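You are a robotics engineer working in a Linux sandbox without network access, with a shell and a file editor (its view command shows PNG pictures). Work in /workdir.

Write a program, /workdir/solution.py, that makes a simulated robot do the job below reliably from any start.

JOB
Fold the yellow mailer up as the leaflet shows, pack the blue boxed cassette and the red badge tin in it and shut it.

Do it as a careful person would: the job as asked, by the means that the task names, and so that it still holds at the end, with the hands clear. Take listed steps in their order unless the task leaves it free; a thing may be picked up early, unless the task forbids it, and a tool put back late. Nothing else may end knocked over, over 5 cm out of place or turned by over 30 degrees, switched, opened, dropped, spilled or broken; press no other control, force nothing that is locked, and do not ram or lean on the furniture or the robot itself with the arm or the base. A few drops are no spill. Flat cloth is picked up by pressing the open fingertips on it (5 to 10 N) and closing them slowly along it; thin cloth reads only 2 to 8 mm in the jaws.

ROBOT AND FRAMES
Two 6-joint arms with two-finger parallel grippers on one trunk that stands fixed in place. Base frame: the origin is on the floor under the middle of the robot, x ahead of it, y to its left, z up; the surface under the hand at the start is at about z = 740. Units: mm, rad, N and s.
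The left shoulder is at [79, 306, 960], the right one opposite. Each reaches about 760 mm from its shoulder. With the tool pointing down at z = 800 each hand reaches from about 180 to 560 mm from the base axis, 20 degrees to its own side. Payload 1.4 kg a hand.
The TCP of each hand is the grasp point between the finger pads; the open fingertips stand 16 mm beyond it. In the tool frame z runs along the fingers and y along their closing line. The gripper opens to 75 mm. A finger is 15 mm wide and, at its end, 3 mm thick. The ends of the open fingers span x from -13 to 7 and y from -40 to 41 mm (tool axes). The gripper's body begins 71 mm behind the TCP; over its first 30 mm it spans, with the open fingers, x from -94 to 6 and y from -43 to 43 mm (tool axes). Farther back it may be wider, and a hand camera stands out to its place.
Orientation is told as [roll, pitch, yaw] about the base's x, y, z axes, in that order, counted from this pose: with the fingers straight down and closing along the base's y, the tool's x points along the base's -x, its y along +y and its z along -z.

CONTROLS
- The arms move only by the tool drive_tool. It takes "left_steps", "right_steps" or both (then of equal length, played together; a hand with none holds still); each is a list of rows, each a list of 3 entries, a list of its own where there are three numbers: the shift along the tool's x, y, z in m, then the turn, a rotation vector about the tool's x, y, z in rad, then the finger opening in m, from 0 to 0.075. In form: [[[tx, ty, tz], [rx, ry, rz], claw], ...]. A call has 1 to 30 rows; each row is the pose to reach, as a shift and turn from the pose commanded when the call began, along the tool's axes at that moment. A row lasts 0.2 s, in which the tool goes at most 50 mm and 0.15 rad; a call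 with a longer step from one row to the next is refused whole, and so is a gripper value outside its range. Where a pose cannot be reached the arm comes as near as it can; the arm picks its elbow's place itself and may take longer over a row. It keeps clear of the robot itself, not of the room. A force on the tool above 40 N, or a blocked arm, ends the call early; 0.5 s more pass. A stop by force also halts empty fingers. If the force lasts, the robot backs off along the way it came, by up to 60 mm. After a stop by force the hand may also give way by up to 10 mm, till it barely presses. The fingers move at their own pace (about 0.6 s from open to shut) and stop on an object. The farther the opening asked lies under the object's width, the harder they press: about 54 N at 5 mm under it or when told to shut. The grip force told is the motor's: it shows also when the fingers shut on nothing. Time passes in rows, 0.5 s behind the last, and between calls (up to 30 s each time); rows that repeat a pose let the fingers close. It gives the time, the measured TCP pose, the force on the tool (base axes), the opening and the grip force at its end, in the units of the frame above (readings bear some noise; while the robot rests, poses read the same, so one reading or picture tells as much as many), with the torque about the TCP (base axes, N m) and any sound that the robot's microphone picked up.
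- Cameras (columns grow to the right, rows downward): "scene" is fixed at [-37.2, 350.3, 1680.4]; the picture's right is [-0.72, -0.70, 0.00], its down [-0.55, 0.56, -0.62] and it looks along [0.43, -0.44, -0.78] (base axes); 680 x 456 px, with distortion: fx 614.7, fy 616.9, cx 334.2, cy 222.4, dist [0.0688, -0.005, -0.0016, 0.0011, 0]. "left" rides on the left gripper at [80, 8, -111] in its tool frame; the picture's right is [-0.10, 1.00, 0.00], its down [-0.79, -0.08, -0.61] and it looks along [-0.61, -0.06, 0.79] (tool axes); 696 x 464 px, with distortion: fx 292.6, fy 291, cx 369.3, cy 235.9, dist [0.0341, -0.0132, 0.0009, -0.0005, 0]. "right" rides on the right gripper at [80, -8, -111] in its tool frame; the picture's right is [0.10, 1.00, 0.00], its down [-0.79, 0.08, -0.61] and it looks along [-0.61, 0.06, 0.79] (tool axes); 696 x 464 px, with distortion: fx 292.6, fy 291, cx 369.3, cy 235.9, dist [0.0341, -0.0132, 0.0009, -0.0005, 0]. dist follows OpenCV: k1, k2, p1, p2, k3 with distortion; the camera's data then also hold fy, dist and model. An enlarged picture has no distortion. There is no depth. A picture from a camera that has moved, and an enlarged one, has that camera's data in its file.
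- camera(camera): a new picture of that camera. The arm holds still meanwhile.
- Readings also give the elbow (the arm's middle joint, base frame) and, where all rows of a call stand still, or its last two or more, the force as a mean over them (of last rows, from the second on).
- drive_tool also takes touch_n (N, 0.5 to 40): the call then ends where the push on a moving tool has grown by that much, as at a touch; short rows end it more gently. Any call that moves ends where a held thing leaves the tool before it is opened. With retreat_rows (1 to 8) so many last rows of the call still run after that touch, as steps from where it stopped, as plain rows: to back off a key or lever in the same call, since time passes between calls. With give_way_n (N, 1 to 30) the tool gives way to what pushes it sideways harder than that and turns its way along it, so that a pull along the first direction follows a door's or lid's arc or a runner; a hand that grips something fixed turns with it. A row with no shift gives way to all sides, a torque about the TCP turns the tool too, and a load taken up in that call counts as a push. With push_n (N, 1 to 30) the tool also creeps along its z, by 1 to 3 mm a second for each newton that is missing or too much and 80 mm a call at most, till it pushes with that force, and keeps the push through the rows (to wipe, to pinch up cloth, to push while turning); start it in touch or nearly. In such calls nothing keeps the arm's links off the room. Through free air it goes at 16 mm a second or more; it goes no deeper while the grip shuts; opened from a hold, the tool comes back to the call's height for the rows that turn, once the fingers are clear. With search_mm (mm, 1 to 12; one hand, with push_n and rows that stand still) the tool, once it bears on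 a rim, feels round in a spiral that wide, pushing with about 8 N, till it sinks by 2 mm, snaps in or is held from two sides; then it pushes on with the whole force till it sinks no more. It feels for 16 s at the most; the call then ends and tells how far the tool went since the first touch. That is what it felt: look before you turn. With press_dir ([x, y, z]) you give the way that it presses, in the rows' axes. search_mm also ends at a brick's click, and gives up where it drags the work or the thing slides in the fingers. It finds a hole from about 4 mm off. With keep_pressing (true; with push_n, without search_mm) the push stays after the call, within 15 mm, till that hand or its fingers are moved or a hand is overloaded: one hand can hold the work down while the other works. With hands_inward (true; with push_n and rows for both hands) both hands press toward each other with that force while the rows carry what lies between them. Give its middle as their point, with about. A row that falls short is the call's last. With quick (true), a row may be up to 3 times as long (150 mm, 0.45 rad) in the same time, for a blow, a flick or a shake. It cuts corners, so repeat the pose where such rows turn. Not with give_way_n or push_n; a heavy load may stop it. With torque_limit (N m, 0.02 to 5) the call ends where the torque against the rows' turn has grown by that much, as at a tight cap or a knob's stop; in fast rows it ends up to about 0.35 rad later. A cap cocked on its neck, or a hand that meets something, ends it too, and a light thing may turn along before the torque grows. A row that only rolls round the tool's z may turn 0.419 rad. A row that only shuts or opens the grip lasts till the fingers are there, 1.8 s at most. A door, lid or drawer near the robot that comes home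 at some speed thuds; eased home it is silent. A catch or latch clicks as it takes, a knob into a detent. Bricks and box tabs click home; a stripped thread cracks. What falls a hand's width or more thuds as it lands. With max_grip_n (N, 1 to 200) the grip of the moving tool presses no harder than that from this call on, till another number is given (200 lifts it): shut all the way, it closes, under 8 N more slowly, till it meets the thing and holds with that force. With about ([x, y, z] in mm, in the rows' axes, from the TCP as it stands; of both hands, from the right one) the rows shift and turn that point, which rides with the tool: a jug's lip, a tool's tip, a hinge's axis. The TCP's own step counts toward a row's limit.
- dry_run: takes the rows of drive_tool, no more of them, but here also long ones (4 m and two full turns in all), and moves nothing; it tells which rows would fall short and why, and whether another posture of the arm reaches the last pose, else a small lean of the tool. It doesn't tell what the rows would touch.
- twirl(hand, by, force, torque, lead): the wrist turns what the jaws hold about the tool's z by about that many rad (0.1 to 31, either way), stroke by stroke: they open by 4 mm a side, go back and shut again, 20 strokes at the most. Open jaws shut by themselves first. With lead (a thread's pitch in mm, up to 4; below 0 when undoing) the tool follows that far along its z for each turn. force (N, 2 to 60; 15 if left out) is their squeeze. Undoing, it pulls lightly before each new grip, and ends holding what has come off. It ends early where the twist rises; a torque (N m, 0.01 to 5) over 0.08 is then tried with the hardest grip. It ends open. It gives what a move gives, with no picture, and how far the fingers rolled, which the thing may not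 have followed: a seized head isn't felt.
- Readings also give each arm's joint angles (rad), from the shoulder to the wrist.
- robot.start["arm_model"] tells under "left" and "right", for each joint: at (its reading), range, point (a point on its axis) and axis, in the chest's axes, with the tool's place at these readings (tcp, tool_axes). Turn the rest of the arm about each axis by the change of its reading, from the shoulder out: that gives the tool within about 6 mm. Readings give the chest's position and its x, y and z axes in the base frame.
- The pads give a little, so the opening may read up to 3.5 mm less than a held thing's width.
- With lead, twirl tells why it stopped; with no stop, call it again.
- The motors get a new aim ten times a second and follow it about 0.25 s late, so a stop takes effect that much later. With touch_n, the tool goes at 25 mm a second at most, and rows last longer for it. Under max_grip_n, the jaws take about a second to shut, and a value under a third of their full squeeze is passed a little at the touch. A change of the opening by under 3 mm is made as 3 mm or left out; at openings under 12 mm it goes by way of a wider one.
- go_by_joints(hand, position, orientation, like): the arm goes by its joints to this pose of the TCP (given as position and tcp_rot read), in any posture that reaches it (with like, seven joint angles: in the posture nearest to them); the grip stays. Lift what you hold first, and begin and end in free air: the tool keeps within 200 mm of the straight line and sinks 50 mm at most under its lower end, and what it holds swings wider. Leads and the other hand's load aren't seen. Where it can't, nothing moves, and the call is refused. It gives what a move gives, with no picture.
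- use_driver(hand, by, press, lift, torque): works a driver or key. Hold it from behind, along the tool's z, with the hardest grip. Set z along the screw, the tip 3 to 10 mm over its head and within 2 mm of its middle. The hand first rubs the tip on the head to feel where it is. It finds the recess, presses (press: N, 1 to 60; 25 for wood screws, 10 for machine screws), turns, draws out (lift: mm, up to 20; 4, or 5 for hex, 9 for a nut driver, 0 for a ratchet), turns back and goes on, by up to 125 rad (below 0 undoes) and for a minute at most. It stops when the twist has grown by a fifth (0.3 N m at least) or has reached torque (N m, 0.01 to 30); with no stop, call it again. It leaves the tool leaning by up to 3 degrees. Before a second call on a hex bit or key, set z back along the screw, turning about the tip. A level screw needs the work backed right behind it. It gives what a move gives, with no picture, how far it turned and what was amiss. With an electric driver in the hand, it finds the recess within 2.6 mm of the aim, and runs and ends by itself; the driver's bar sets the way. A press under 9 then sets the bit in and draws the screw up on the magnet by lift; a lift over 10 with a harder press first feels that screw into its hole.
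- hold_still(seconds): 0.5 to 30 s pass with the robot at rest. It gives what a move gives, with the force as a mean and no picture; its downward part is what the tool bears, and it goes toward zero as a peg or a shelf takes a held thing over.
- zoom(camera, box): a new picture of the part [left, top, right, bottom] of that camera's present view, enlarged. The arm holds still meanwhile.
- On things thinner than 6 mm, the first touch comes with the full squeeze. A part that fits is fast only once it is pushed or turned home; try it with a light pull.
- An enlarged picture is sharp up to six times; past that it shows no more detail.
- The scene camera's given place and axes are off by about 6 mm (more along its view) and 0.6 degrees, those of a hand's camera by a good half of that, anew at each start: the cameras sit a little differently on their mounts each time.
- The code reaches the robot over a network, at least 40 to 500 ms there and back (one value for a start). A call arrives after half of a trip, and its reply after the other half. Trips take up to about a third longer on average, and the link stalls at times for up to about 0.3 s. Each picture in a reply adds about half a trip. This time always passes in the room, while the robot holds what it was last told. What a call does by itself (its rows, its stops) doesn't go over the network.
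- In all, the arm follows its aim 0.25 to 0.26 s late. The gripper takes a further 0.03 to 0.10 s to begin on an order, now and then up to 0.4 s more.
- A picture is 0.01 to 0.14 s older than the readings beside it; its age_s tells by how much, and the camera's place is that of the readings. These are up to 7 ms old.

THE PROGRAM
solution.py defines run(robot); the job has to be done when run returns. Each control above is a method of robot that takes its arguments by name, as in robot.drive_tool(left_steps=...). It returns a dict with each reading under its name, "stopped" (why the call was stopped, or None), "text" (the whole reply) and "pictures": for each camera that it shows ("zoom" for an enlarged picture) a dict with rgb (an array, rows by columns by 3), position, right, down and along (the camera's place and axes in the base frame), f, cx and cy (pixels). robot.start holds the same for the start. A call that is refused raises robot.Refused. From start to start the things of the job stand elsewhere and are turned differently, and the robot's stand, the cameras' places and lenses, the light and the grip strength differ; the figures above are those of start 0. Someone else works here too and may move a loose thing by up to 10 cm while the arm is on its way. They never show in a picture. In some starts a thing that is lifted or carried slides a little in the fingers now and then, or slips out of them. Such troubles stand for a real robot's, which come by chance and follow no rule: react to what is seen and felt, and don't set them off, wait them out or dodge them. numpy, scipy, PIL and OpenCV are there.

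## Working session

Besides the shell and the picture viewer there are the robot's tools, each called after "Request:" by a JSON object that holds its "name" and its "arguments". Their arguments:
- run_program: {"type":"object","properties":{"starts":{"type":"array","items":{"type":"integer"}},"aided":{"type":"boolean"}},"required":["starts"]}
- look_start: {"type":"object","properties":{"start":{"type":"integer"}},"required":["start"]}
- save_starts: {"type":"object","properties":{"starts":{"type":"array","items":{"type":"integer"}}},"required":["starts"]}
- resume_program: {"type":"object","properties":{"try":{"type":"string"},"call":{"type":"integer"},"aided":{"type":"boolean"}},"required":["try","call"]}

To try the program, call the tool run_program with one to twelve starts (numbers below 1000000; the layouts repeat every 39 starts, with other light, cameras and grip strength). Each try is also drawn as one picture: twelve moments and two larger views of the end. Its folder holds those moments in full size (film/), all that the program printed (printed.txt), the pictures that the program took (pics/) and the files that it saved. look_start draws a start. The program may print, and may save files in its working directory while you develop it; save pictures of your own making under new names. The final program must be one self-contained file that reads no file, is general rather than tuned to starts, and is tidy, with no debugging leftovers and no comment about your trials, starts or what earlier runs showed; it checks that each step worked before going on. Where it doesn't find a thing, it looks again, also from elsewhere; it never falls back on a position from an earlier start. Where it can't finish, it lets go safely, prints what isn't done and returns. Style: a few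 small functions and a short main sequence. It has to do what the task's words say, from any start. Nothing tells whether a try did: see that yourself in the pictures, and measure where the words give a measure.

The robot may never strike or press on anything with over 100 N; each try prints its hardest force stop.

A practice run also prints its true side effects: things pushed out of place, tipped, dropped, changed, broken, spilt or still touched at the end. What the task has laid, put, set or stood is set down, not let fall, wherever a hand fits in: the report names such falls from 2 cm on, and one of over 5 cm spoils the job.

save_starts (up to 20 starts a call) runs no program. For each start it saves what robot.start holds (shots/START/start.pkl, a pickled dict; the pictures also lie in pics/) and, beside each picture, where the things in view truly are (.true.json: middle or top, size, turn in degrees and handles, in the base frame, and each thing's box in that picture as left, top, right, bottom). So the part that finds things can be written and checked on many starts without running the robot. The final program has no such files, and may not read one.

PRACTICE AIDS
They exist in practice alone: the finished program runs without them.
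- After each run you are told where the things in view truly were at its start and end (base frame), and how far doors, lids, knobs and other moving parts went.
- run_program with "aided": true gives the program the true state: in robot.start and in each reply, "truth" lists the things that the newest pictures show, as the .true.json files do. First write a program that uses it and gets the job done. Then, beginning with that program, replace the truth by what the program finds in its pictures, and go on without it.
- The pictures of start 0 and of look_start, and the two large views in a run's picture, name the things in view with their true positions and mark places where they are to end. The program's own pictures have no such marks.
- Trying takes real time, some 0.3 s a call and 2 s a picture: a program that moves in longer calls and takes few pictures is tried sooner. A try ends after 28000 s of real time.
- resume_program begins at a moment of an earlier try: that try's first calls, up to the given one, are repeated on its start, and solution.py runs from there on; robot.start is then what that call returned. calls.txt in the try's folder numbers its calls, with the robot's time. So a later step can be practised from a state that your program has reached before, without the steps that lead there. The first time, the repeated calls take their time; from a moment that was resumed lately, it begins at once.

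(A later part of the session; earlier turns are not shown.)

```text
truly, at the end (base frame, mm): yellow mailer middle [398.0, -2.0, 741.0], turned -90.0 degrees; blue boxed cassette middle [415.0, -3.0, 751.0], turned -90.0 degrees; yellow mailer inside top [402.0, -2.0, 743.0], turned -90.0 degrees; red badge tin middle [406.0, -4.0, 769.0], turned -135.0 degrees; yellow mailer left wall top middle [398.0, 78.0, 803.0], turned to 88.2 degrees (shut 90.0, open 0.0); yellow mailer left lid wing middle [457.0, 65.0, 859.0], turned to 101.8 degrees (shut 90.0, open 0.0); yellow mailer left inner wall middle [398.0, 75.0, 773.0], turned to 92.1 degrees (shut 90.0, open 0.0); yellow mailer left outer wall middle [398.0, 82.0, 772.0], turned to 89.6 degrees (shut 90.0, open 0.0); yellow mailer front wall middle [343.0, -2.0, 772.0], turned to 89.5 degrees (shut 90.0, open 0.0); yellow mailer left back ear middle [428.0, 78.0, 771.0], turned to 89.7 degrees (shut 90.0, open 0.0); yellow mailer right wall top middle [398.0, -82.0, 803.0], turned to 87.9 degrees (shut 90.0, open 0.0); yellow mailer right lid wing middle [476.0, -96.0, 850.0], turned to -0.2 degrees (shut 90.0, open 0.0); yellow mailer lid middle [476.0, -2.0, 849.0], turned to -26.6 degrees (shut 90.0, open 0.0); yellow mailer right outer wall middle [397.0, -85.0, 772.0], turned to 89.6 degrees (shut 90.0, open 0.0); yellow mailer back wall middle [452.0, -2.0, 772.0], turned to 89.7 degrees (shut 90.0, open 0.0); yellow mailer right inner wall middle [398.0, -78.0, 773.0], turned to 91.4 degrees (shut 90.0, open 0.0)
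truly, parts that move: yellow mailer right front ear turns from 90 (shut) to 0 (open) degrees: -0 at the start, -28.2 to 169.2 on the way, 90 at the end; yellow mailer front wall turns from 90 (shut) to 0 (open) degrees: 0 at the start, 0 to 146.8 on the way, 89.5 at the end; yellow mailer left front ear turns from 90 (shut) to 0 (open) degrees: -0 at the start, -27.9 to 155.9 on the way, 89.7 at the end; yellow mailer right outer wall turns from 90 (shut) to 0 (open) degrees: -0 at the start, -0.1 to 90.4 on the way, 89.6 at the end; yellow mailer left wall top turns from 90 (shut) to 0 (open) degrees: 0 at the start, -0.9 to 98.8 on the way, 88.2 at the end; yellow mailer right wall top turns from 90 (shut) to 0 (open) degrees: 0 at the start, -0.4 to 98.1 on the way, 87.9 at the end; yellow mailer left inner wall turns from 90 (shut) to 0 (open) degrees: 0 at the start, 0 to 108.2 on the way, 92.1 at the end; yellow mailer left outer wall turns from 90 (shut) to 0 (open) degrees: -0 at the start, -0.1 to 90.7 on the way, 89.6 at the end
Stopped: the right hand cannot reach [ 477. -171.  856.]. Not done: bending the right wing

start 4: the program ran to its end; ended at 946 s after 516 calls; force stops 1, the hardest at 40 N; side effects: none; picture: runs/062_start4/film.png
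truly, at the start (base frame, mm): yellow mailer middle [367.0, -10.0, 741.0], turned -101.0 degrees; blue boxed cassette middle [406.0, 311.0, 783.0], turned -90.0 degrees; yellow mailer inside top [371.0, -10.0, 743.0], turned -101.0 degrees; red badge tin middle [371.0, -336.0, 749.0], turned 162.0 degrees; yellow mailer left front ear middle [304.0, 108.0, 741.0], turned to -0.0 degrees (shut 90.0, open 0.0); yellow mailer left outer wall middle [388.0, 102.0, 741.0], turned to -0.0 degrees (shut 90.0, open 0.0); yellow mailer left wall top middle [394.0, 136.0, 741.0], turned to 0.0 degrees (shut 90.0, open 0.0); yellow mailer left inner wall middle [401.0, 168.0, 741.0], turned to 0.0 degrees (shut 90.0, open 0.0); yellow mailer front wall middle [284.0, 6.0, 741.0], turned to 0.0 degrees (shut 90.0, open 0.0); yellow mailer right wall top middle [339.0, -155.0, 741.0], turned to 0.0 degrees (shut 90.0, open 0.0); yellow mailer right inner wall middle [333.0, -188.0, 741.0], turned to 0.0 degrees (shut 90.0, open 0.0); yellow mailer right outer wall middle [346.0, -122.0, 741.0], turned to -0.0 degrees (shut 90.0, open 0.0); yellow mailer right front ear middle [266.0, -96.0, 741.0], turned to -0.0 degrees (shut 90.0, open 0.0); yellow mailer left back ear middle [468.0, 77.0, 741.0], turned to 0.0 degrees (shut 90.0, open 0.0); yellow mailer right back ear middle [429.0, -127.0, 741.0], turned to 0.0 degrees (shut 90.0, open 0.0); cassette stand middle [406.0, 311.0, 750.0], turned -90.0 degrees
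truly, at the end (base frame, mm): yellow mailer middle [402.0, -101.0, 742.0], turned -85.0 degrees; blue boxed cassette middle [406.0, 311.0, 783.0], turned -90.0 degrees; yellow mailer inside top [406.0, -100.0, 743.0], turned -85.0 degrees; red badge tin middle [376.0, -399.0, 749.0], turned 163.0 degrees; yellow mailer left front ear middle [358.0, -25.0, 775.0], turned to 91.9 degrees (shut 90.0, open 0.0); yellow mailer front wall middle [342.0, -106.0, 771.0], turned to 78.3 degrees (shut 90.0, open 0.0); yellow mailer left outer wall middle [391.0, 13.0, 742.0], turned to 0.1 degrees (shut 90.0, open 0.0); yellow mailer left back ear middle [462.0, -14.0, 776.0], turned to 88.8 degrees (shut 90.0, open 0.0); yellow mailer right front ear middle [372.0, -181.0, 775.0], turned to 95.3 degrees (shut 90.0, open 0.0); yellow mailer left wall top middle [388.0, 47.0, 742.0], turned to -0.6 degrees (shut 90.0, open 0.0); yellow mailer back wall middle [482.0, -93.0, 756.0], turned to 28.6 degrees (shut 90.0, open 0.0); yellow mailer left inner wall middle [385.0, 78.0, 752.0], turned to 20.5 degrees (shut 90.0, open 0.0); yellow mailer right inner wall middle [418.0, -277.0, 757.0], turned to 30.4 degrees (shut 90.0, open 0.0); yellow mailer right outer wall middle [412.0, -214.0, 742.0], turned to 0.1 degrees (shut 90.0, open 0.0); yellow mailer right wall top middle [415.0, -248.0, 742.0], turned to -0.7 degrees (shut 90.0, open 0.0); yellow mailer right back ear middle [491.0, -197.0, 755.0], turned to -2.9 degrees (shut 90.0, open 0.0)
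truly, parts that move: yellow mailer left front ear turns from 90 (shut) to 0 (open) degrees: -0 at the start, -22.3 to 161 on the way, 91.9 at the end; yellow mailer left outer wall turns from 90 (shut) to 0 (open) degrees: -0 at the start, -0.1 to 1.3 on the way, 0.1 at the end; yellow mailer left wall top turns from 90 (shut) to 0 (open) degrees: 0 at the start, -0.7 to 5.6 on the way, -0.6 at the end; yellow mailer left inner wall turns from 90 (shut) to 0 (open) degrees: 0 at the start, 0 to 23.2 on the way, 20.5 at the end; yellow mailer front wall turns from 90 (shut) to 0 (open) degrees: 0 at the start, 0 to 144.4 on the way, 78.3 at the end; yellow mailer right wall top turns from 90 (shut) to 0 (open) degrees: 0 at the start, -1.6 to 5.1 on the way, -0.7 at the end; yellow mailer right inner wall turns from 90 (shut) to 0 (open) degrees: 0 at the start, 0 to 83.8 on the way, 30.4 at the end; yellow mailer right outer wall turns from 90 (shut) to 0 (open) degrees: -0 at the start, -0.1 to 0.7 on the way, 0.1 at the end
Stopped: a crease springs back. Not done: turning in the right ears

start 5: the program ran to its end; ended at 1352 s after 739 calls; force stops 0; side effects: none; picture: runs/062_start5/film.png
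truly, at the start (base frame, mm): yellow mailer middle [405.0, -147.0, 741.0], turned -15.0 degrees; blue boxed cassette middle [447.0, 256.0, 783.0], turned -90.0 degrees; yellow mailer inside top [406.0, -143.0, 743.0], turned -15.0 degrees; red badge tin middle [368.0, -365.0, 749.0], turned 144.0 degrees; yellow mailer left front ear middle [283.0, -200.0, 741.0], turned to -0.0 degrees (shut 90.0, open 0.0); yellow mailer front wall middle [382.0, -228.0, 741.0], turned to 0.0 degrees (shut 90.0, open 0.0); yellow mailer left outer wall middle [295.0, -117.0, 741.0], turned to -0.0 degrees (shut 90.0, open 0.0); yellow mailer left wall top middle [262.0, -108.0, 741.0], turned to -0.0 degrees (shut 90.0, open 0.0); cassette stand middle [447.0, 256.0, 750.0], turned -90.0 degrees; yellow mailer left inner wall middle [230.0, -100.0, 741.0], turned to -0.0 degrees (shut 90.0, open 0.0); yellow mailer right front ear middle [483.0, -255.0, 741.0], turned to -0.0 degrees (shut 90.0, open 0.0); yellow mailer left back ear middle [326.0, -40.0, 741.0], turned to 0.0 degrees (shut 90.0, open 0.0); yellow mailer back wall middle [427.0, -66.0, 741.0], turned to -0.0 degrees (shut 90.0, open 0.0); yellow mailer right outer wall middle [515.0, -177.0, 741.0], turned to -0.0 degrees (shut 90.0, open 0.0); yellow mailer right wall top middle [547.0, -186.0, 741.0], turned to 0.0 degrees (shut 90.0, open 0.0); order slip middle [520.0, 730.0, 880.0], its own corners [[415.0, 804.0, 880.0], [415.0, 656.0, 880.0], [625.0, 656.0, 880.0], [625.0, 804.0, 880.0]], 99% lying open
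truly, at the end (base frame, mm): yellow mailer middle [389.0, -1.0, 741.0], turned -93.0 degrees; blue boxed cassette middle [406.0, 2.0, 751.0], turned -92.0 degrees; yellow mailer left wall top middle [393.0, 79.0, 803.0], turned to 87.1 degrees (shut 90.0, open 0.0); yellow mailer right wall top middle [385.0, -81.0, 803.0], turned to 87.4 degrees (shut 90.0, open 0.0); yellow mailer left lid wing middle [390.0, 66.0, 789.0], turned to 101.9 degrees (shut 90.0, open 0.0); yellow mailer right lid wing middle [383.0, -68.0, 789.0], turned to 101.6 degrees (shut 90.0, open 0.0); yellow mailer left outer wall middle [393.0, 82.0, 772.0], turned to 89.6 degrees (shut 90.0, open 0.0); yellow mailer right outer wall middle [385.0, -85.0, 772.0], turned to 89.6 degrees (shut 90.0, open 0.0); yellow mailer left inner wall middle [393.0, 76.0, 773.0], turned to 93.0 degrees (shut 90.0, open 0.0); yellow mailer right inner wall middle [385.0, -77.0, 773.0], turned to 91.9 degrees (shut 90.0, open 0.0); cassette stand middle [449.0, 255.0, 750.0], turned -91.0 degrees; yellow mailer lid middle [390.0, -1.0, 810.0], turned to 80.9 degrees (shut 90.0, open 0.0); yellow mailer tuck flap middle [338.0, 2.0, 791.0], turned to 97.3 degrees (shut 90.0, open 0.0); yellow mailer front wall middle [335.0, 2.0, 772.0], turned to 89.6 degrees (shut 90.0, open 0.0); yellow mailer back wall middle [442.0, -4.0, 772.0], turned to 90.5 degrees (shut 90.0, open 0.0)
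truly, parts that move: yellow mailer left front ear turns from 90 (shut) to 0 (open) degrees: -0 at the start, -24.2 to 153.1 on the way, 89.5 at the end; yellow mailer front wall turns from 90 (shut) to 0 (open) degrees: 0 at the start, 0 to 145.1 on the way, 89.6 at the end; yellow mailer left outer wall turns from 90 (shut) to 0 (open) degrees: -0 at the start, -0.1 to 90.7 on the way, 89.6 at the end; yellow mailer left wall top turns from 90 (shut) to 0 (open) degrees: -0 at the start, -0.6 to 99 on the way, 87.1 at the end; yellow mailer left inner wall turns from 90 (shut) to 0 (open) degrees: -0 at the start, -0 to 107.2 on the way, 93 at the end; yellow mailer right front ear turns from 90 (shut) to 0 (open) degrees: -0 at the start, -24.2 to 161.7 on the way, 89.7 at the end; yellow mailer left back ear turns from 90 (shut) to 0 (open) degrees: 0 at the start, -54.1 to 158.1 on the way, 89.5 at the end; yellow mailer back wall turns from 90 (shut) to 0 (open) degrees: -0 at the start, -0.1 to 153.4 on the way, 90.5 at the end
DONE 1351.6

start 7: the program ran to its end; ended at 1153 s after 628 calls; force stops 3, the hardest at 45 N; side effects: none; picture: runs/062_start7/film.png
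truly, at the start (base frame, mm): yellow mailer middle [464.0, 51.0, 741.0], turned -108.0 degrees; blue boxed cassette middle [552.0, 429.0, 783.0], turned -91.0 degrees; yellow mailer inside top [467.0, 50.0, 743.0], turned -108.0 degrees; red badge tin middle [472.0, -216.0, 749.0], turned -176.0 degrees; yellow mailer right front ear middle [353.0, -22.0, 741.0], turned to -0.0 degrees (shut 90.0, open 0.0); yellow mailer right wall top middle [419.0, -90.0, 741.0], turned to 0.0 degrees (shut 90.0, open 0.0); yellow mailer right inner wall middle [408.0, -121.0, 741.0], turned to 0.0 degrees (shut 90.0, open 0.0); yellow mailer right outer wall middle [429.0, -57.0, 741.0], turned to -0.0 degrees (shut 90.0, open 0.0); yellow mailer front wall middle [383.0, 77.0, 741.0], turned to 0.0 degrees (shut 90.0, open 0.0); yellow mailer right back ear middle [511.0, -73.0, 741.0], turned to 0.0 degrees (shut 90.0, open 0.0); yellow mailer left front ear middle [416.0, 175.0, 741.0], turned to -0.0 degrees (shut 90.0, open 0.0); yellow mailer back wall middle [544.0, 26.0, 741.0], turned to -0.0 degrees (shut 90.0, open 0.0); yellow mailer left outer wall middle [498.0, 160.0, 741.0], turned to -0.0 degrees (shut 90.0, open 0.0); cassette stand middle [552.0, 429.0, 750.0], turned -91.0 degrees; yellow mailer right lid wing middle [595.0, -90.0, 741.0], turned to 0.0 degrees (shut 90.0, open 0.0); yellow mailer left wall top middle [508.0, 192.0, 741.0], turned to 0.0 degrees (shut 90.0, open 0.0)
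truly, at the end (base frame, mm): yellow mailer middle [423.0, -49.0, 742.0], turned -84.0 degrees; blue boxed cassette middle [552.0, 429.0, 783.0], turned -91.0 degrees; yellow mailer inside top [427.0, -49.0, 743.0], turned -84.0 degrees; red badge tin middle [469.0, -415.0, 749.0], turned -177.0 degrees; yellow mailer left front ear middle [384.0, 26.0, 772.0], turned to 92.3 degrees (shut 90.0, open 0.0); yellow mailer left back ear middle [447.0, 34.0, 772.0], turned to 88.6 degrees (shut 90.0, open 0.0); yellow mailer left lid wing middle [496.0, 53.0, 849.0], turned to -1.3 degrees (shut 90.0, open 0.0); yellow mailer left outer wall middle [412.0, 64.0, 742.0], turned to -0.0 degrees (shut 90.0, open 0.0); yellow mailer left wall top middle [408.0, 98.0, 742.0], turned to 0.2 degrees (shut 90.0, open 0.0); yellow mailer right lid wing middle [512.0, -135.0, 850.0], turned to 5.1 degrees (shut 90.0, open 0.0); yellow mailer right inner wall middle [434.0, -150.0, 810.0], turned to 72.1 degrees (shut 90.0, open 0.0); yellow mailer left inner wall middle [405.0, 128.0, 753.0], turned to 22.9 degrees (shut 90.0, open 0.0); yellow mailer front wall middle [368.0, -55.0, 772.0], turned to 87.2 degrees (shut 90.0, open 0.0); yellow mailer lid middle [504.0, -41.0, 849.0], turned to -25.3 degrees (shut 90.0, open 0.0); yellow mailer back wall middle [478.0, -44.0, 772.0], turned to 87.3 degrees (shut 90.0, open 0.0); yellow mailer tuck flap middle [534.0, -38.0, 921.0], turned to 17.9 degrees (shut 90.0, open 0.0)
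truly, parts that move: yellow mailer right front ear turns from 90 (shut) to 0 (open) degrees: -0 at the start, -25.7 to 158.9 on the way, 92.8 at the end; yellow mailer right wall top turns from 90 (shut) to 0 (open) degrees: 0 at the start, -2.5 to 70.4 on the way, 26.9 at the end; yellow mailer right inner wall turns from 90 (shut) to 0 (open) degrees: 0 at the start, 0 to 121.3 on the way, 72.1 at the end; yellow mailer right outer wall turns from 90 (shut) to 0 (open) degrees: -0 at the start, -0.3 to 91.1 on the way, 47.9 at the end; yellow mailer front wall turns from 90 (shut) to 0 (open) degrees: 0 at the start, 0 to 145.6 on the way, 87.2 at the end; yellow mailer right back ear turns from 90 (shut) to 0 (open) degrees: 0 at the start, -50.9 to 161.3 on the way, 91 at the end; yellow mailer left front ear turns from 90 (shut) to 0 (open) degrees: -0 at the start, -25.7 to 159.6 on the way, 92.3 at the end; yellow mailer back wall turns from 90 (shut) to 0 (open) degrees: -0 at the start, -0 to 152.6 on the way, 87.3 at the end
Stopped: the tabs do not click into their slots. Not done: rolling the right wall

start 10: the program ran to its end; ended at 940 s after 538 calls; force stops 1, the hardest at 44 N; side effects: none; picture: runs/062_start10/film.png
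truly, at the start (base frame, mm): yellow mailer middle [455.0, -43.0, 741.0], turned -44.0 degrees; blue boxed cassette middle [530.0, 365.0, 783.0], turned -88.0 degrees; yellow mailer inside top [458.0, -40.0, 743.0], turned -44.0 degrees; red badge tin middle [460.0, -258.0, 749.0], turned 168.0 degrees; cassette stand middle [530.0, 365.0, 750.0], turned -88.0 degrees; yellow mailer right front ear middle [471.0, -175.0, 741.0], turned to -0.0 degrees (shut 90.0, open 0.0)
truly, at the end (base frame, mm): yellow mailer middle [392.0, -10.0, 741.0], turned -94.0 degrees; blue boxed cassette middle [402.0, -4.0, 751.0], turned -90.0 degrees; yellow mailer inside top [396.0, -11.0, 743.0], turned -94.0 degrees; red badge tin middle [398.0, -12.0, 769.0], turned -155.0 degrees; yellow mailer right wall top middle [387.0, -90.0, 803.0], turned to 80.4 degrees (shut 90.0, open 0.0); yellow mailer right front ear middle [356.0, -88.0, 771.0], turned to 89.8 degrees (shut 90.0, open 0.0); yellow mailer right inner wall middle [387.0, -86.0, 774.0], turned to 98.8 degrees (shut 90.0, open 0.0); yellow mailer right outer wall middle [386.0, -94.0, 772.0], turned to 89.6 degrees (shut 90.0, open 0.0); yellow mailer front wall middle [338.0, -7.0, 772.0], turned to 89.5 degrees (shut 90.0, open 0.0); yellow mailer right lid wing middle [465.0, -110.0, 849.0], turned to 1.0 degrees (shut 90.0, open 0.0); yellow mailer right back ear middle [417.0, -92.0, 771.0], turned to 89.5 degrees (shut 90.0, open 0.0); yellow mailer left wall top middle [398.0, 70.0, 803.0], turned to 85.9 degrees (shut 90.0, open 0.0); yellow mailer lid middle [471.0, -16.0, 849.0], turned to -28.4 degrees (shut 90.0, open 0.0); yellow mailer left lid wing middle [478.0, 78.0, 849.0], turned to -1.3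 degrees (shut 90.0, open 0.0); yellow mailer back wall middle [446.0, -14.0, 772.0], turned to 89.7 degrees (shut 90.0, open 0.0); yellow mailer left outer wall middle [398.0, 73.0, 772.0], turned to 89.5 degrees (shut 90.0, open 0.0)
truly, parts that move: yellow mailer right front ear turns from 90 (shut) to 0 (open) degrees: -0 at the start, -27.9 to 160 on the way, 89.8 at the end; yellow mailer left back ear turns from 90 (shut) to 0 (open) degrees: 0 at the start, -58.2 to 157.1 on the way, 89.5 at the end; yellow mailer front wall turns from 90 (shut) to 0 (open) degrees: 0 at the start, 0 to 146.9 on the way, 89.5 at the end; yellow mailer left lid wing turns from 90 (shut) to 0 (open) degrees: 0 at the start, -1.3 to 0.1 on the way, -1.3 at the end; yellow mailer left outer wall turns from 90 (shut) to 0 (open) degrees: -0 at the start, -0.1 to 90.7 on the way, 89.5 at the end; yellow mailer left wall top turns from 90 (shut) to 0 (open) degrees: 0 at the start, -0.6 to 98.9 on the way, 85.9 at the end; yellow mailer back wall turns from 90 (shut) to 0 (open) degrees: -0 at the start, -0 to 154.7 on the way, 89.7 at the end; yellow mailer left inner wall turns from 90 (shut) to 0 (open) degrees: 0 at the start, 0 to 104.8 on the way, 93.4 at the end
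Stopped: the left hand cannot reach [482. 167. 855.]. Not done: bending the left wing

start 11: the program ran to its end; ended at 988 s after 483 calls; force stops 0; side effects: none; picture: runs/062_start11/film.png
truly, at the start (base frame, mm): yellow mailer middle [430.0, 15.0, 741.0], turned -125.0 degrees; blue boxed cassette middle [484.0, 333.0, 783.0], turned -92.0 degrees; yellow mailer inside top [434.0, 12.0, 743.0], turned -125.0 degrees; red badge tin middle [458.0, -343.0, 749.0], turned 165.0 degrees; yellow mailer front wall middle [362.0, 63.0, 741.0], turned to 0.0 degrees (shut 90.0, open 0.0); yellow mailer left front ear middle [422.0, 147.0, 741.0], turned to -0.0 degrees (shut 90.0, open 0.0); yellow mailer right front ear middle [303.0, -22.0, 741.0], turned to -0.0 degrees (shut 90.0, open 0.0); yellow mailer left outer wall middle [496.0, 108.0, 741.0], turned to -0.0 degrees (shut 90.0, open 0.0); yellow mailer left wall top middle [515.0, 136.0, 741.0], turned to 0.0 degrees (shut 90.0, open 0.0); yellow mailer right outer wall middle [365.0, -79.0, 741.0], turned to -0.0 degrees (shut 90.0, open 0.0); yellow mailer left inner wall middle [535.0, 163.0, 741.0], turned to 0.0 degrees (shut 90.0, open 0.0); yellow mailer right wall top middle [345.0, -106.0, 741.0], turned to 0.0 degrees (shut 90.0, open 0.0); cassette stand middle [484.0, 333.0, 750.0], turned -92.0 degrees; yellow mailer back wall middle [500.0, -34.0, 741.0], turned to -0.0 degrees (shut 90.0, open 0.0); yellow mailer left back ear middle [558.0, 52.0, 741.0], turned to 0.0 degrees (shut 90.0, open 0.0); yellow mailer right inner wall middle [326.0, -134.0, 741.0], turned to 0.0 degrees (shut 90.0, open 0.0)
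truly, at the end (base frame, mm): yellow mailer middle [409.0, -99.0, 742.0], turned -85.0 degrees; blue boxed cassette middle [484.0, 333.0, 783.0], turned -92.0 degrees; yellow mailer inside top [413.0, -99.0, 743.0], turned -85.0 degrees; red badge tin middle [456.0, -417.0, 749.0], turned 165.0 degrees; yellow mailer left front ear middle [364.0, -24.0, 776.0], turned to 93.2 degrees (shut 90.0, open 0.0); yellow mailer front wall middle [347.0, -105.0, 771.0], turned to 75.8 degrees (shut 90.0, open 0.0); yellow mailer left outer wall middle [399.0, 14.0, 742.0], turned to 0.1 degrees (shut 90.0, open 0.0); yellow mailer left back ear middle [470.0, -15.0, 776.0], turned to 92.7 degrees (shut 90.0, open 0.0); yellow mailer right front ear middle [377.0, -179.0, 776.0], turned to 98.6 degrees (shut 90.0, open 0.0); yellow mailer back wall middle [489.0, -93.0, 756.0], turned to 28.0 degrees (shut 90.0, open 0.0); yellow mailer left wall top middle [396.0, 48.0, 742.0], turned to -0.5 degrees (shut 90.0, open 0.0); yellow mailer left inner wall middle [394.0, 79.0, 753.0], turned to 22.1 degrees (shut 90.0, open 0.0); yellow mailer right inner wall middle [423.0, -276.0, 757.0], turned to 31.1 degrees (shut 90.0, open 0.0); yellow mailer right outer wall middle [418.0, -213.0, 742.0], turned to 0.0 degrees (shut 90.0, open 0.0); yellow mailer right wall top middle [421.0, -247.0, 742.0], turned to -0.0 degrees (shut 90.0, open 0.0); yellow mailer right back ear middle [497.0, -196.0, 754.0], turned to -2.9 degrees (shut 90.0, open 0.0)
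truly, parts that move: yellow mailer front wall turns from 90 (shut) to 0 (open) degrees: 0 at the start, 0 to 146.2 on the way, 75.8 at the end; yellow mailer left front ear turns from 90 (shut) to 0 (open) degrees: -0 at the start, -27.3 to 157.7 on the way, 93.2 at the end; yellow mailer right front ear turns from 90 (shut) to 0 (open) degrees: -0 at the start, -27.3 to 165.2 on the way, 98.6 at the end; yellow mailer left outer wall turns from 90 (shut) to 0 (open) degrees: -0 at the start, -0.1 to 1.1 on the way, 0.1 at the end; yellow mailer left wall top turns from 90 (shut) to 0 (open) degrees: 0 at the start, -0.5 to 5.8 on the way, -0.5 at the end; yellow mailer right outer wall turns from 90 (shut) to 0 (open) degrees: -0 at the start, -0.1 to 0.6 on the way, 0 at the end; yellow mailer left inner wall turns from 90 (shut) to 0 (open) degrees: 0 at the start, -0.1 to 55.4 on the way, 22.1 at the end; yellow mailer right wall top turns from 90 (shut) to 0 (open) degrees: 0 at the start, -1.8 to 5.5 on the way, -0 at the end
Stopped: a crease springs back. Not done: turning in the right ears

start 13: the program ran to its end; ended at 1262 s after 686 calls; force stops 5, the hardest at 50 N; side effects: none; picture: runs/062_start13/film.png
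truly, at the start (base frame, mm): yellow mailer middle [407.0, 22.0, 741.0], turned -157.0 degrees; blue boxed cassette middle [438.0, 248.0, 783.0], turned -88.0 degrees; yellow mailer inside top [409.0, 19.0, 743.0], turned -157.0 degrees; red badge tin middle [407.0, -373.0, 749.0], turned -175.0 degrees; yellow mailer right back ear middle [344.0, -95.0, 741.0], turned to 0.0 degrees (shut 90.0, open 0.0); yellow mailer right lid wing middle [386.0, -169.0, 741.0], turned to 0.0 degrees (shut 90.0, open 0.0); yellow mailer right wall top middle [271.0, -35.0, 741.0], turned to 0.0 degrees (shut 90.0, open 0.0); yellow mailer right inner wall middle [240.0, -48.0, 741.0], turned to 0.0 degrees (shut 90.0, open 0.0); yellow mailer right outer wall middle [302.0, -22.0, 741.0], turned to -0.0 degrees (shut 90.0, open 0.0); yellow mailer back wall middle [440.0, -56.0, 741.0], turned to -0.0 degrees (shut 90.0, open 0.0); yellow mailer lid middle [473.0, -132.0, 741.0], turned to -0.0 degrees (shut 90.0, open 0.0); order slip middle [520.0, 730.0, 880.0], its own corners [[415.0, 804.0, 880.0], [415.0, 656.0, 880.0], [625.0, 656.0, 880.0], [625.0, 804.0, 880.0]], 99% lying open; yellow mailer right front ear middle [279.0, 58.0, 741.0], turned to -0.0 degrees (shut 90.0, open 0.0); yellow mailer tuck flap middle [504.0, -205.0, 741.0], turned to -0.0 degrees (shut 90.0, open 0.0); yellow mailer front wall middle [374.0, 100.0, 741.0], turned to 0.0 degrees (shut 90.0, open 0.0); cassette stand middle [438.0, 248.0, 750.0], turned -88.0 degrees
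truly, at the end (base frame, mm): yellow mailer middle [430.0, -130.0, 741.0], turned -92.0 degrees; blue boxed cassette middle [438.0, 248.0, 783.0], turned -88.0 degrees; yellow mailer inside top [434.0, -131.0, 743.0], turned -92.0 degrees; red badge tin middle [407.0, -433.0, 749.0], turned -176.0 degrees; yellow mailer right inner wall middle [427.0, -235.0, 817.0], turned to 78.6 degrees (shut 90.0, open 0.0); yellow mailer left front ear middle [401.0, -50.0, 772.0], turned to 92.0 degrees (shut 90.0, open 0.0); yellow mailer left back ear middle [465.0, -51.0, 772.0], turned to 88.7 degrees (shut 90.0, open 0.0); yellow mailer right wall top middle [427.0, -254.0, 792.0], turned to 2.7 degrees (shut 90.0, open 0.0); yellow mailer right front ear middle [396.0, -208.0, 772.0], turned to 93.6 degrees (shut 90.0, open 0.0); yellow mailer left outer wall middle [434.0, -16.0, 742.0], turned to 0.2 degrees (shut 90.0, open 0.0); yellow mailer left lid wing middle [521.0, -39.0, 846.0], turned to -1.2 degrees (shut 90.0, open 0.0); yellow mailer front wall middle [375.0, -129.0, 772.0], turned to 86.5 degrees (shut 90.0, open 0.0); yellow mailer right outer wall middle [427.0, -233.0, 765.0], turned to 51.3 degrees (shut 90.0, open 0.0); yellow mailer right lid wing middle [516.0, -227.0, 846.0], turned to -0.8 degrees (shut 90.0, open 0.0); yellow mailer right back ear middle [460.0, -212.0, 772.0], turned to 88.8 degrees (shut 90.0, open 0.0); yellow mailer left wall top middle [435.0, 17.0, 742.0], turned to 0.3 degrees (shut 90.0, open 0.0)
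truly, parts that move: yellow mailer right back ear turns from 90 (shut) to 0 (open) degrees: 0 at the start, -54.4 to 154 on the way, 88.8 at the end; yellow mailer right lid wing turns from 90 (shut) to 0 (open) degrees: 0 at the start, -1.4 to 1.3 on the way, -0.8 at the end; yellow mailer right wall top turns from 90 (shut) to 0 (open) degrees: 0 at the start, -6.5 to 69 on the way, 2.7 at the end; yellow mailer right inner wall turns from 90 (shut) to 0 (open) degrees: 0 at the start, 0 to 137.5 on the way, 78.6 at the end; yellow mailer right outer wall turns from 90 (shut) to 0 (open) degrees: -0 at the start, -0.3 to 90.9 on the way, 51.3 at the end; yellow mailer back wall turns from 90 (shut) to 0 (open) degrees: -0 at the start, -0 to 154 on the way, 85.6 at the end; yellow mailer lid turns from 90 (shut) to 0 (open) degrees: -0 at the start, -53.7 to 9.6 on the way, -29.3 at the end; yellow mailer right front ear turns from 90 (shut) to 0 (open) degrees: -0 at the start, -25 to 157.7 on the way, 93.6 at the end
Stopped: stopped in row 11 (right hand): the force on the tool passed its limit at 48 N (the readings are from after the stop); the commanded pose is now the measured one. Not done: rolling the right wall

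start 15: the program ran to its end; ended at 1367 s after 744 calls; force stops 1, the hardest at 45 N; side effects: none; picture: runs/062_start15/film.png
truly, at the start (base frame, mm): yellow mailer middle [406.0, -122.0, 741.0], turned 36.0 degrees; blue boxed cassette middle [392.0, 268.0, 783.0], turned -90.0 degrees; yellow mailer inside top [403.0, -119.0, 743.0], turned 36.0 degrees; red badge tin middle [368.0, -374.0, 749.0], turned -173.0 degrees; yellow mailer left front ear middle [370.0, -250.0, 741.0], turned to -0.0 degrees (shut 90.0, open 0.0); yellow mailer left outer wall middle [313.0, -189.0, 741.0], turned to -0.0 degrees (shut 90.0, open 0.0); yellow mailer left wall top middle [286.0, -209.0, 741.0], turned to 0.0 degrees (shut 90.0, open 0.0); yellow mailer front wall middle [455.0, -190.0, 741.0], turned to 0.0 degrees (shut 90.0, open 0.0); yellow mailer left inner wall middle [259.0, -228.0, 741.0], turned to 0.0 degrees (shut 90.0, open 0.0); yellow mailer tuck flap middle [261.0, 78.0, 741.0], turned to -0.0 degrees (shut 90.0, open 0.0); yellow mailer lid middle [308.0, 14.0, 741.0], turned to -0.0 degrees (shut 90.0, open 0.0); yellow mailer left lid wing middle [231.0, -41.0, 741.0], turned to 0.0 degrees (shut 90.0, open 0.0); yellow mailer right lid wing middle [384.0, 69.0, 741.0], turned to 0.0 degrees (shut 90.0, open 0.0); yellow mailer left back ear middle [273.0, -116.0, 741.0], turned to 0.0 degrees (shut 90.0, open 0.0); yellow mailer back wall middle [356.0, -54.0, 741.0], turned to -0.0 degrees (shut 90.0, open 0.0); yellow mailer right front ear middle [538.0, -129.0, 741.0], turned to -0.0 degrees (shut 90.0, open 0.0)
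truly, at the end (base frame, mm): yellow mailer middle [382.0, 2.0, 741.0], turned -91.0 degrees; blue boxed cassette middle [398.0, 6.0, 751.0], turned -89.0 degrees; yellow mailer right wall top middle [381.0, -79.0, 803.0], turned to 83.4 degrees (shut 90.0, open 0.0); yellow mailer left wall top middle [384.0, 82.0, 803.0], turned to 82.9 degrees (shut 90.0, open 0.0); yellow mailer right lid wing middle [379.0, -66.0, 789.0], turned to 101.3 degrees (shut 90.0, open 0.0); yellow mailer left lid wing middle [381.0, 69.0, 789.0], turned to 101.1 degrees (shut 90.0, open 0.0); yellow mailer right outer wall middle [381.0, -82.0, 772.0], turned to 89.6 degrees (shut 90.0, open 0.0); yellow mailer left outer wall middle [384.0, 85.0, 772.0], turned to 89.6 degrees (shut 90.0, open 0.0); yellow mailer right inner wall middle [381.0, -75.0, 773.0], turned to 95.8 degrees (shut 90.0, open 0.0); yellow mailer left inner wall middle [383.0, 78.0, 773.0], turned to 96.4 degrees (shut 90.0, open 0.0); cassette stand middle [394.0, 268.0, 750.0], turned -88.0 degrees; yellow mailer lid middle [383.0, 2.0, 810.0], turned to 80.4 degrees (shut 90.0, open 0.0); yellow mailer tuck flap middle [331.0, 2.0, 791.0], turned to 97.8 degrees (shut 90.0, open 0.0); yellow mailer front wall middle [328.0, 2.0, 772.0], turned to 89.5 degrees (shut 90.0, open 0.0); yellow mailer back wall middle [436.0, 1.0, 772.0], turned to 90.9 degrees (shut 90.0, open 0.0)
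truly, parts that move: yellow mailer left front ear turns from 90 (shut) to 0 (open) degrees: -0 at the start, -24.6 to 159 on the way, 89.5 at the end; yellow mailer left outer wall turns from 90 (shut) to 0 (open) degrees: -0 at the start, -0.1 to 90.7 on the way, 89.6 at the end; yellow mailer left wall top turns from 90 (shut) to 0 (open) degrees: 0 at the start, -0.3 to 98.6 on the way, 82.9 at the end; yellow mailer front wall turns from 90 (shut) to 0 (open) degrees: 0 at the start, 0 to 145.2 on the way, 89.5 at the end; yellow mailer left inner wall turns from 90 (shut) to 0 (open) degrees: 0 at the start, 0 to 107 on the way, 96.4 at the end; yellow mailer tuck flap turns from 90 (shut) to 0 (open) degrees: -0 at the start, -0 to 115.5 on the way, 97.8 at the end; yellow mailer lid turns from 90 (shut) to 0 (open) degrees: -0 at the start, -53.3 to 80.7 on the way, 80.4 at the end; yellow mailer left lid wing turns from 90 (shut) to 0 (open) degrees: 0 at the start, -1.7 to 168.9 on the way, 101.1 at the end
DONE 1366.6

start 17: the program ran to its end; ended at 1357 s after 783 calls; force stops 1, the hardest at 49 N; side effects: none; picture: runs/062_start17/film.png
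truly, at the start (base frame, mm): yellow mailer middle [438.0, 22.0, 741.0], turned 37.0 degrees; blue boxed cassette middle [420.0, 410.0, 783.0], turned -90.0 degrees; yellow mailer inside top [436.0, 25.0, 743.0], turned 37.0 degrees; red badge tin middle [420.0, -220.0, 749.0], turned 177.0 degrees; yellow mailer tuck flap middle [289.0, 218.0, 741.0], turned to -0.0 degrees (shut 90.0, open 0.0); yellow mailer lid middle [337.0, 155.0, 741.0], turned to -0.0 degrees (shut 90.0, open 0.0); yellow mailer right lid wing middle [411.0, 213.0, 741.0], turned to 0.0 degrees (shut 90.0, open 0.0); yellow mailer left lid wing middle [261.0, 98.0, 741.0], turned to 0.0 degrees (shut 90.0, open 0.0); yellow mailer back wall middle [387.0, 89.0, 741.0], turned to -0.0 degrees (shut 90.0, open 0.0); yellow mailer right back ear middle [470.0, 151.0, 741.0], turned to 0.0 degrees (shut 90.0, open 0.0); cassette stand middle [420.0, 410.0, 750.0], turned -90.0 degrees; yellow mailer left back ear middle [305.0, 25.0, 741.0], turned to 0.0 degrees (shut 90.0, open 0.0); yellow mailer right outer wall middle [529.0, 91.0, 741.0], turned to -0.0 degrees (shut 90.0, open 0.0); yellow mailer right wall top middle [556.0, 111.0, 741.0], turned to 0.0 degrees (shut 90.0, open 0.0); yellow mailer right inner wall middle [582.0, 132.0, 741.0], turned to 0.0 degrees (shut 90.0, open 0.0); yellow mailer left outer wall middle [347.0, -47.0, 741.0], turned to -0.0 degrees (shut 90.0, open 0.0)
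truly, at the end (base frame, mm): yellow mailer middle [464.0, 0.0, 741.0], turned -94.0 degrees; blue boxed cassette middle [420.0, 410.0, 783.0], turned -90.0 degrees; yellow mailer inside top [468.0, 0.0, 743.0], turned -94.0 degrees; yellow mailer left front ear middle [437.0, 81.0, 772.0], turned to 92.7 degrees (shut 90.0, open 0.0); yellow mailer left back ear middle [500.0, 78.0, 771.0], turned to 91.0 degrees (shut 90.0, open 0.0); yellow mailer left outer wall middle [471.0, 114.0, 742.0], turned to 0.2 degrees (shut 90.0, open 0.0); yellow mailer front wall middle [408.0, 4.0, 772.0], turned to 86.4 degrees (shut 90.0, open 0.0); yellow mailer right inner wall middle [457.0, -96.0, 805.0], turned to 64.1 degrees (shut 90.0, open 0.0); yellow mailer left lid wing middle [554.0, 89.0, 847.0], turned to -1.2 degrees (shut 90.0, open 0.0); yellow mailer right lid wing middle [541.0, -99.0, 847.0], turned to -1.4 degrees (shut 90.0, open 0.0); yellow mailer left wall top middle [474.0, 148.0, 742.0], turned to -0.1 degrees (shut 90.0, open 0.0); yellow mailer right wall top middle [455.0, -124.0, 790.0], turned to 44.9 degrees (shut 90.0, open 0.0); yellow mailer back wall middle [518.0, -3.0, 772.0], turned to 88.3 degrees (shut 90.0, open 0.0); yellow mailer lid middle [547.0, -5.0, 847.0], turned to -29.7 degrees (shut 90.0, open 0.0); yellow mailer left inner wall middle [476.0, 179.0, 752.0], turned to 20.8 degrees (shut 90.0, open 0.0); yellow mailer right front ear middle [426.0, -76.0, 772.0], turned to 93.4 degrees (shut 90.0, open 0.0)
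truly, parts that move: yellow mailer tuck flap turns from 90 (shut) to 0 (open) degrees: -0 at the start, -0 to 65.7 on the way, 23.3 at the end; yellow mailer lid turns from 90 (shut) to 0 (open) degrees: -0 at the start, -54.9 to 9.8 on the way, -29.7 at the end; yellow mailer right lid wing turns from 90 (shut) to 0 (open) degrees: 0 at the start, -5.4 to 2.9 on the way, -1.4 at the end; yellow mailer left lid wing turns from 90 (shut) to 0 (open) degrees: 0 at the start, -1.7 to 0.4 on the way, -1.2 at the end; yellow mailer back wall turns from 90 (shut) to 0 (open) degrees: -0 at the start, -0 to 154.6 on the way, 88.3 at the end; yellow mailer right back ear turns from 90 (shut) to 0 (open) degrees: 0 at the start, -57.6 to 158.3 on the way, 89.9 at the end; yellow mailer left back ear turns from 90 (shut) to 0 (open) degrees: 0 at the start, -69.9 to 155.4 on the way, 91 at the end; yellow mailer right outer wall turns from 90 (shut) to 0 (open) degrees: -0 at the start, -0.1 to 90.5 on the way, 47.8 at the end
Stopped: the tabs do not click into their slots. Not done: rolling the right wall

start 19: the program ran to its end; ended at 1170 s after 669 calls; force stops 1, the hardest at 40 N; side effects: none; picture: runs/062_start19/film.png
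truly, at the start (base frame, mm): yellow mailer middle [392.0, 98.0, 741.0], turned -156.0 degrees; blue boxed cassette middle [422.0, 346.0, 783.0], turned -88.0 degrees; yellow mailer inside top [393.0, 95.0, 743.0], turned -156.0 degrees; red badge tin middle [379.0, -292.0, 749.0], turned 176.0 degrees; yellow mailer right back ear middle [330.0, -19.0, 741.0], turned to 0.0 degrees (shut 90.0, open 0.0); yellow mailer right inner wall middle [225.0, 26.0, 741.0], turned to -0.0 degrees (shut 90.0, open 0.0); yellow mailer right wall top middle [256.0, 39.0, 741.0], turned to -0.0 degrees (shut 90.0, open 0.0); yellow mailer right lid wing middle [372.0, -93.0, 741.0], turned to 0.0 degrees (shut 90.0, open 0.0); yellow mailer right outer wall middle [287.0, 53.0, 741.0], turned to -0.0 degrees (shut 90.0, open 0.0); yellow mailer back wall middle [425.0, 21.0, 741.0], turned to -0.0 degrees (shut 90.0, open 0.0); yellow mailer lid middle [458.0, -55.0, 741.0], turned to -0.0 degrees (shut 90.0, open 0.0); yellow mailer right front ear middle [263.0, 133.0, 741.0], turned to -0.0 degrees (shut 90.0, open 0.0); yellow mailer tuck flap middle [490.0, -128.0, 741.0], turned to -0.0 degrees (shut 90.0, open 0.0); yellow mailer front wall middle [358.0, 176.0, 741.0], turned to 0.0 degrees (shut 90.0, open 0.0); cassette stand middle [422.0, 346.0, 750.0], turned -88.0 degrees; yellow mailer left lid wing middle [545.0, -18.0, 741.0], turned to 0.0 degrees (shut 90.0, open 0.0)
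truly, at the end (base frame, mm): yellow mailer middle [390.0, -1.0, 741.0], turned -88.0 degrees; blue boxed cassette middle [404.0, 2.0, 751.0], turned -87.0 degrees; yellow mailer inside top [394.0, -1.0, 743.0], turned -88.0 degrees; red badge tin middle [402.0, -3.0, 769.0], turned -148.0 degrees; yellow mailer left wall top middle [388.0, 79.0, 803.0], turned to 82.3 degrees (shut 90.0, open 0.0); yellow mailer left inner wall middle [388.0, 75.0, 773.0], turned to 97.0 degrees (shut 90.0, open 0.0); yellow mailer left outer wall middle [388.0, 82.0, 772.0], turned to 89.6 degrees (shut 90.0, open 0.0); yellow mailer left lid wing middle [450.0, 68.0, 859.0], turned to 102.0 degrees (shut 90.0, open 0.0); yellow mailer front wall middle [336.0, -3.0, 772.0], turned to 89.5 degrees (shut 90.0, open 0.0); yellow mailer left back ear middle [418.0, 80.0, 771.0], turned to 89.5 degrees (shut 90.0, open 0.0); yellow mailer right wall top middle [393.0, -81.0, 803.0], turned to 85.3 degrees (shut 90.0, open 0.0); yellow mailer lid middle [471.0, 2.0, 848.0], turned to -29.9 degrees (shut 90.0, open 0.0); yellow mailer right lid wing middle [475.0, -93.0, 848.0], turned to -0.0 degrees (shut 90.0, open 0.0); yellow mailer back wall middle [445.0, 1.0, 772.0], turned to 89.6 degrees (shut 90.0, open 0.0); yellow mailer right outer wall middle [393.0, -85.0, 772.0], turned to 89.6 degrees (shut 90.0, open 0.0); yellow mailer right inner wall middle [393.0, -78.0, 773.0], turned to 94.0 degrees (shut 90.0, open 0.0)
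truly, parts that move: yellow mailer right back ear turns from 90 (shut) to 0 (open) degrees: 0 at the start, -49.5 to 156.1 on the way, 89.5 at the end; yellow mailer right inner wall turns from 90 (shut) to 0 (open) degrees: -0 at the start, -0 to 107.7 on the way, 94 at the end; yellow mailer right wall top turns from 90 (shut) to 0 (open) degrees: -0 at the start, -0.3 to 98.5 on the way, 85.3 at the end; yellow mailer right lid wing turns from 90 (shut) to 0 (open) degrees: 0 at the start, -0.1 to 0.1 on the way, -0 at the end; yellow mailer right outer wall turns from 90 (shut) to 0 (open) degrees: -0 at the start, -0.1 to 90.5 on the way, 89.6 at the end; yellow mailer back wall turns from 90 (shut) to 0 (open) degrees: -0 at the start, -0 to 152.2 on the way, 89.6 at the end; yellow mailer lid turns from 90 (shut) to 0 (open) degrees: -0 at the start, -55.2 to 9.8 on the way, -29.9 at the end; yellow mailer right front ear turns from 90 (shut) to 0 (open) degrees: -0 at the start, -25.7 to 156.7 on the way, 89.5 at the end
Stopped: the right hand cannot reach [ 478. -177.  855.]. Not done: bending the right wing
```

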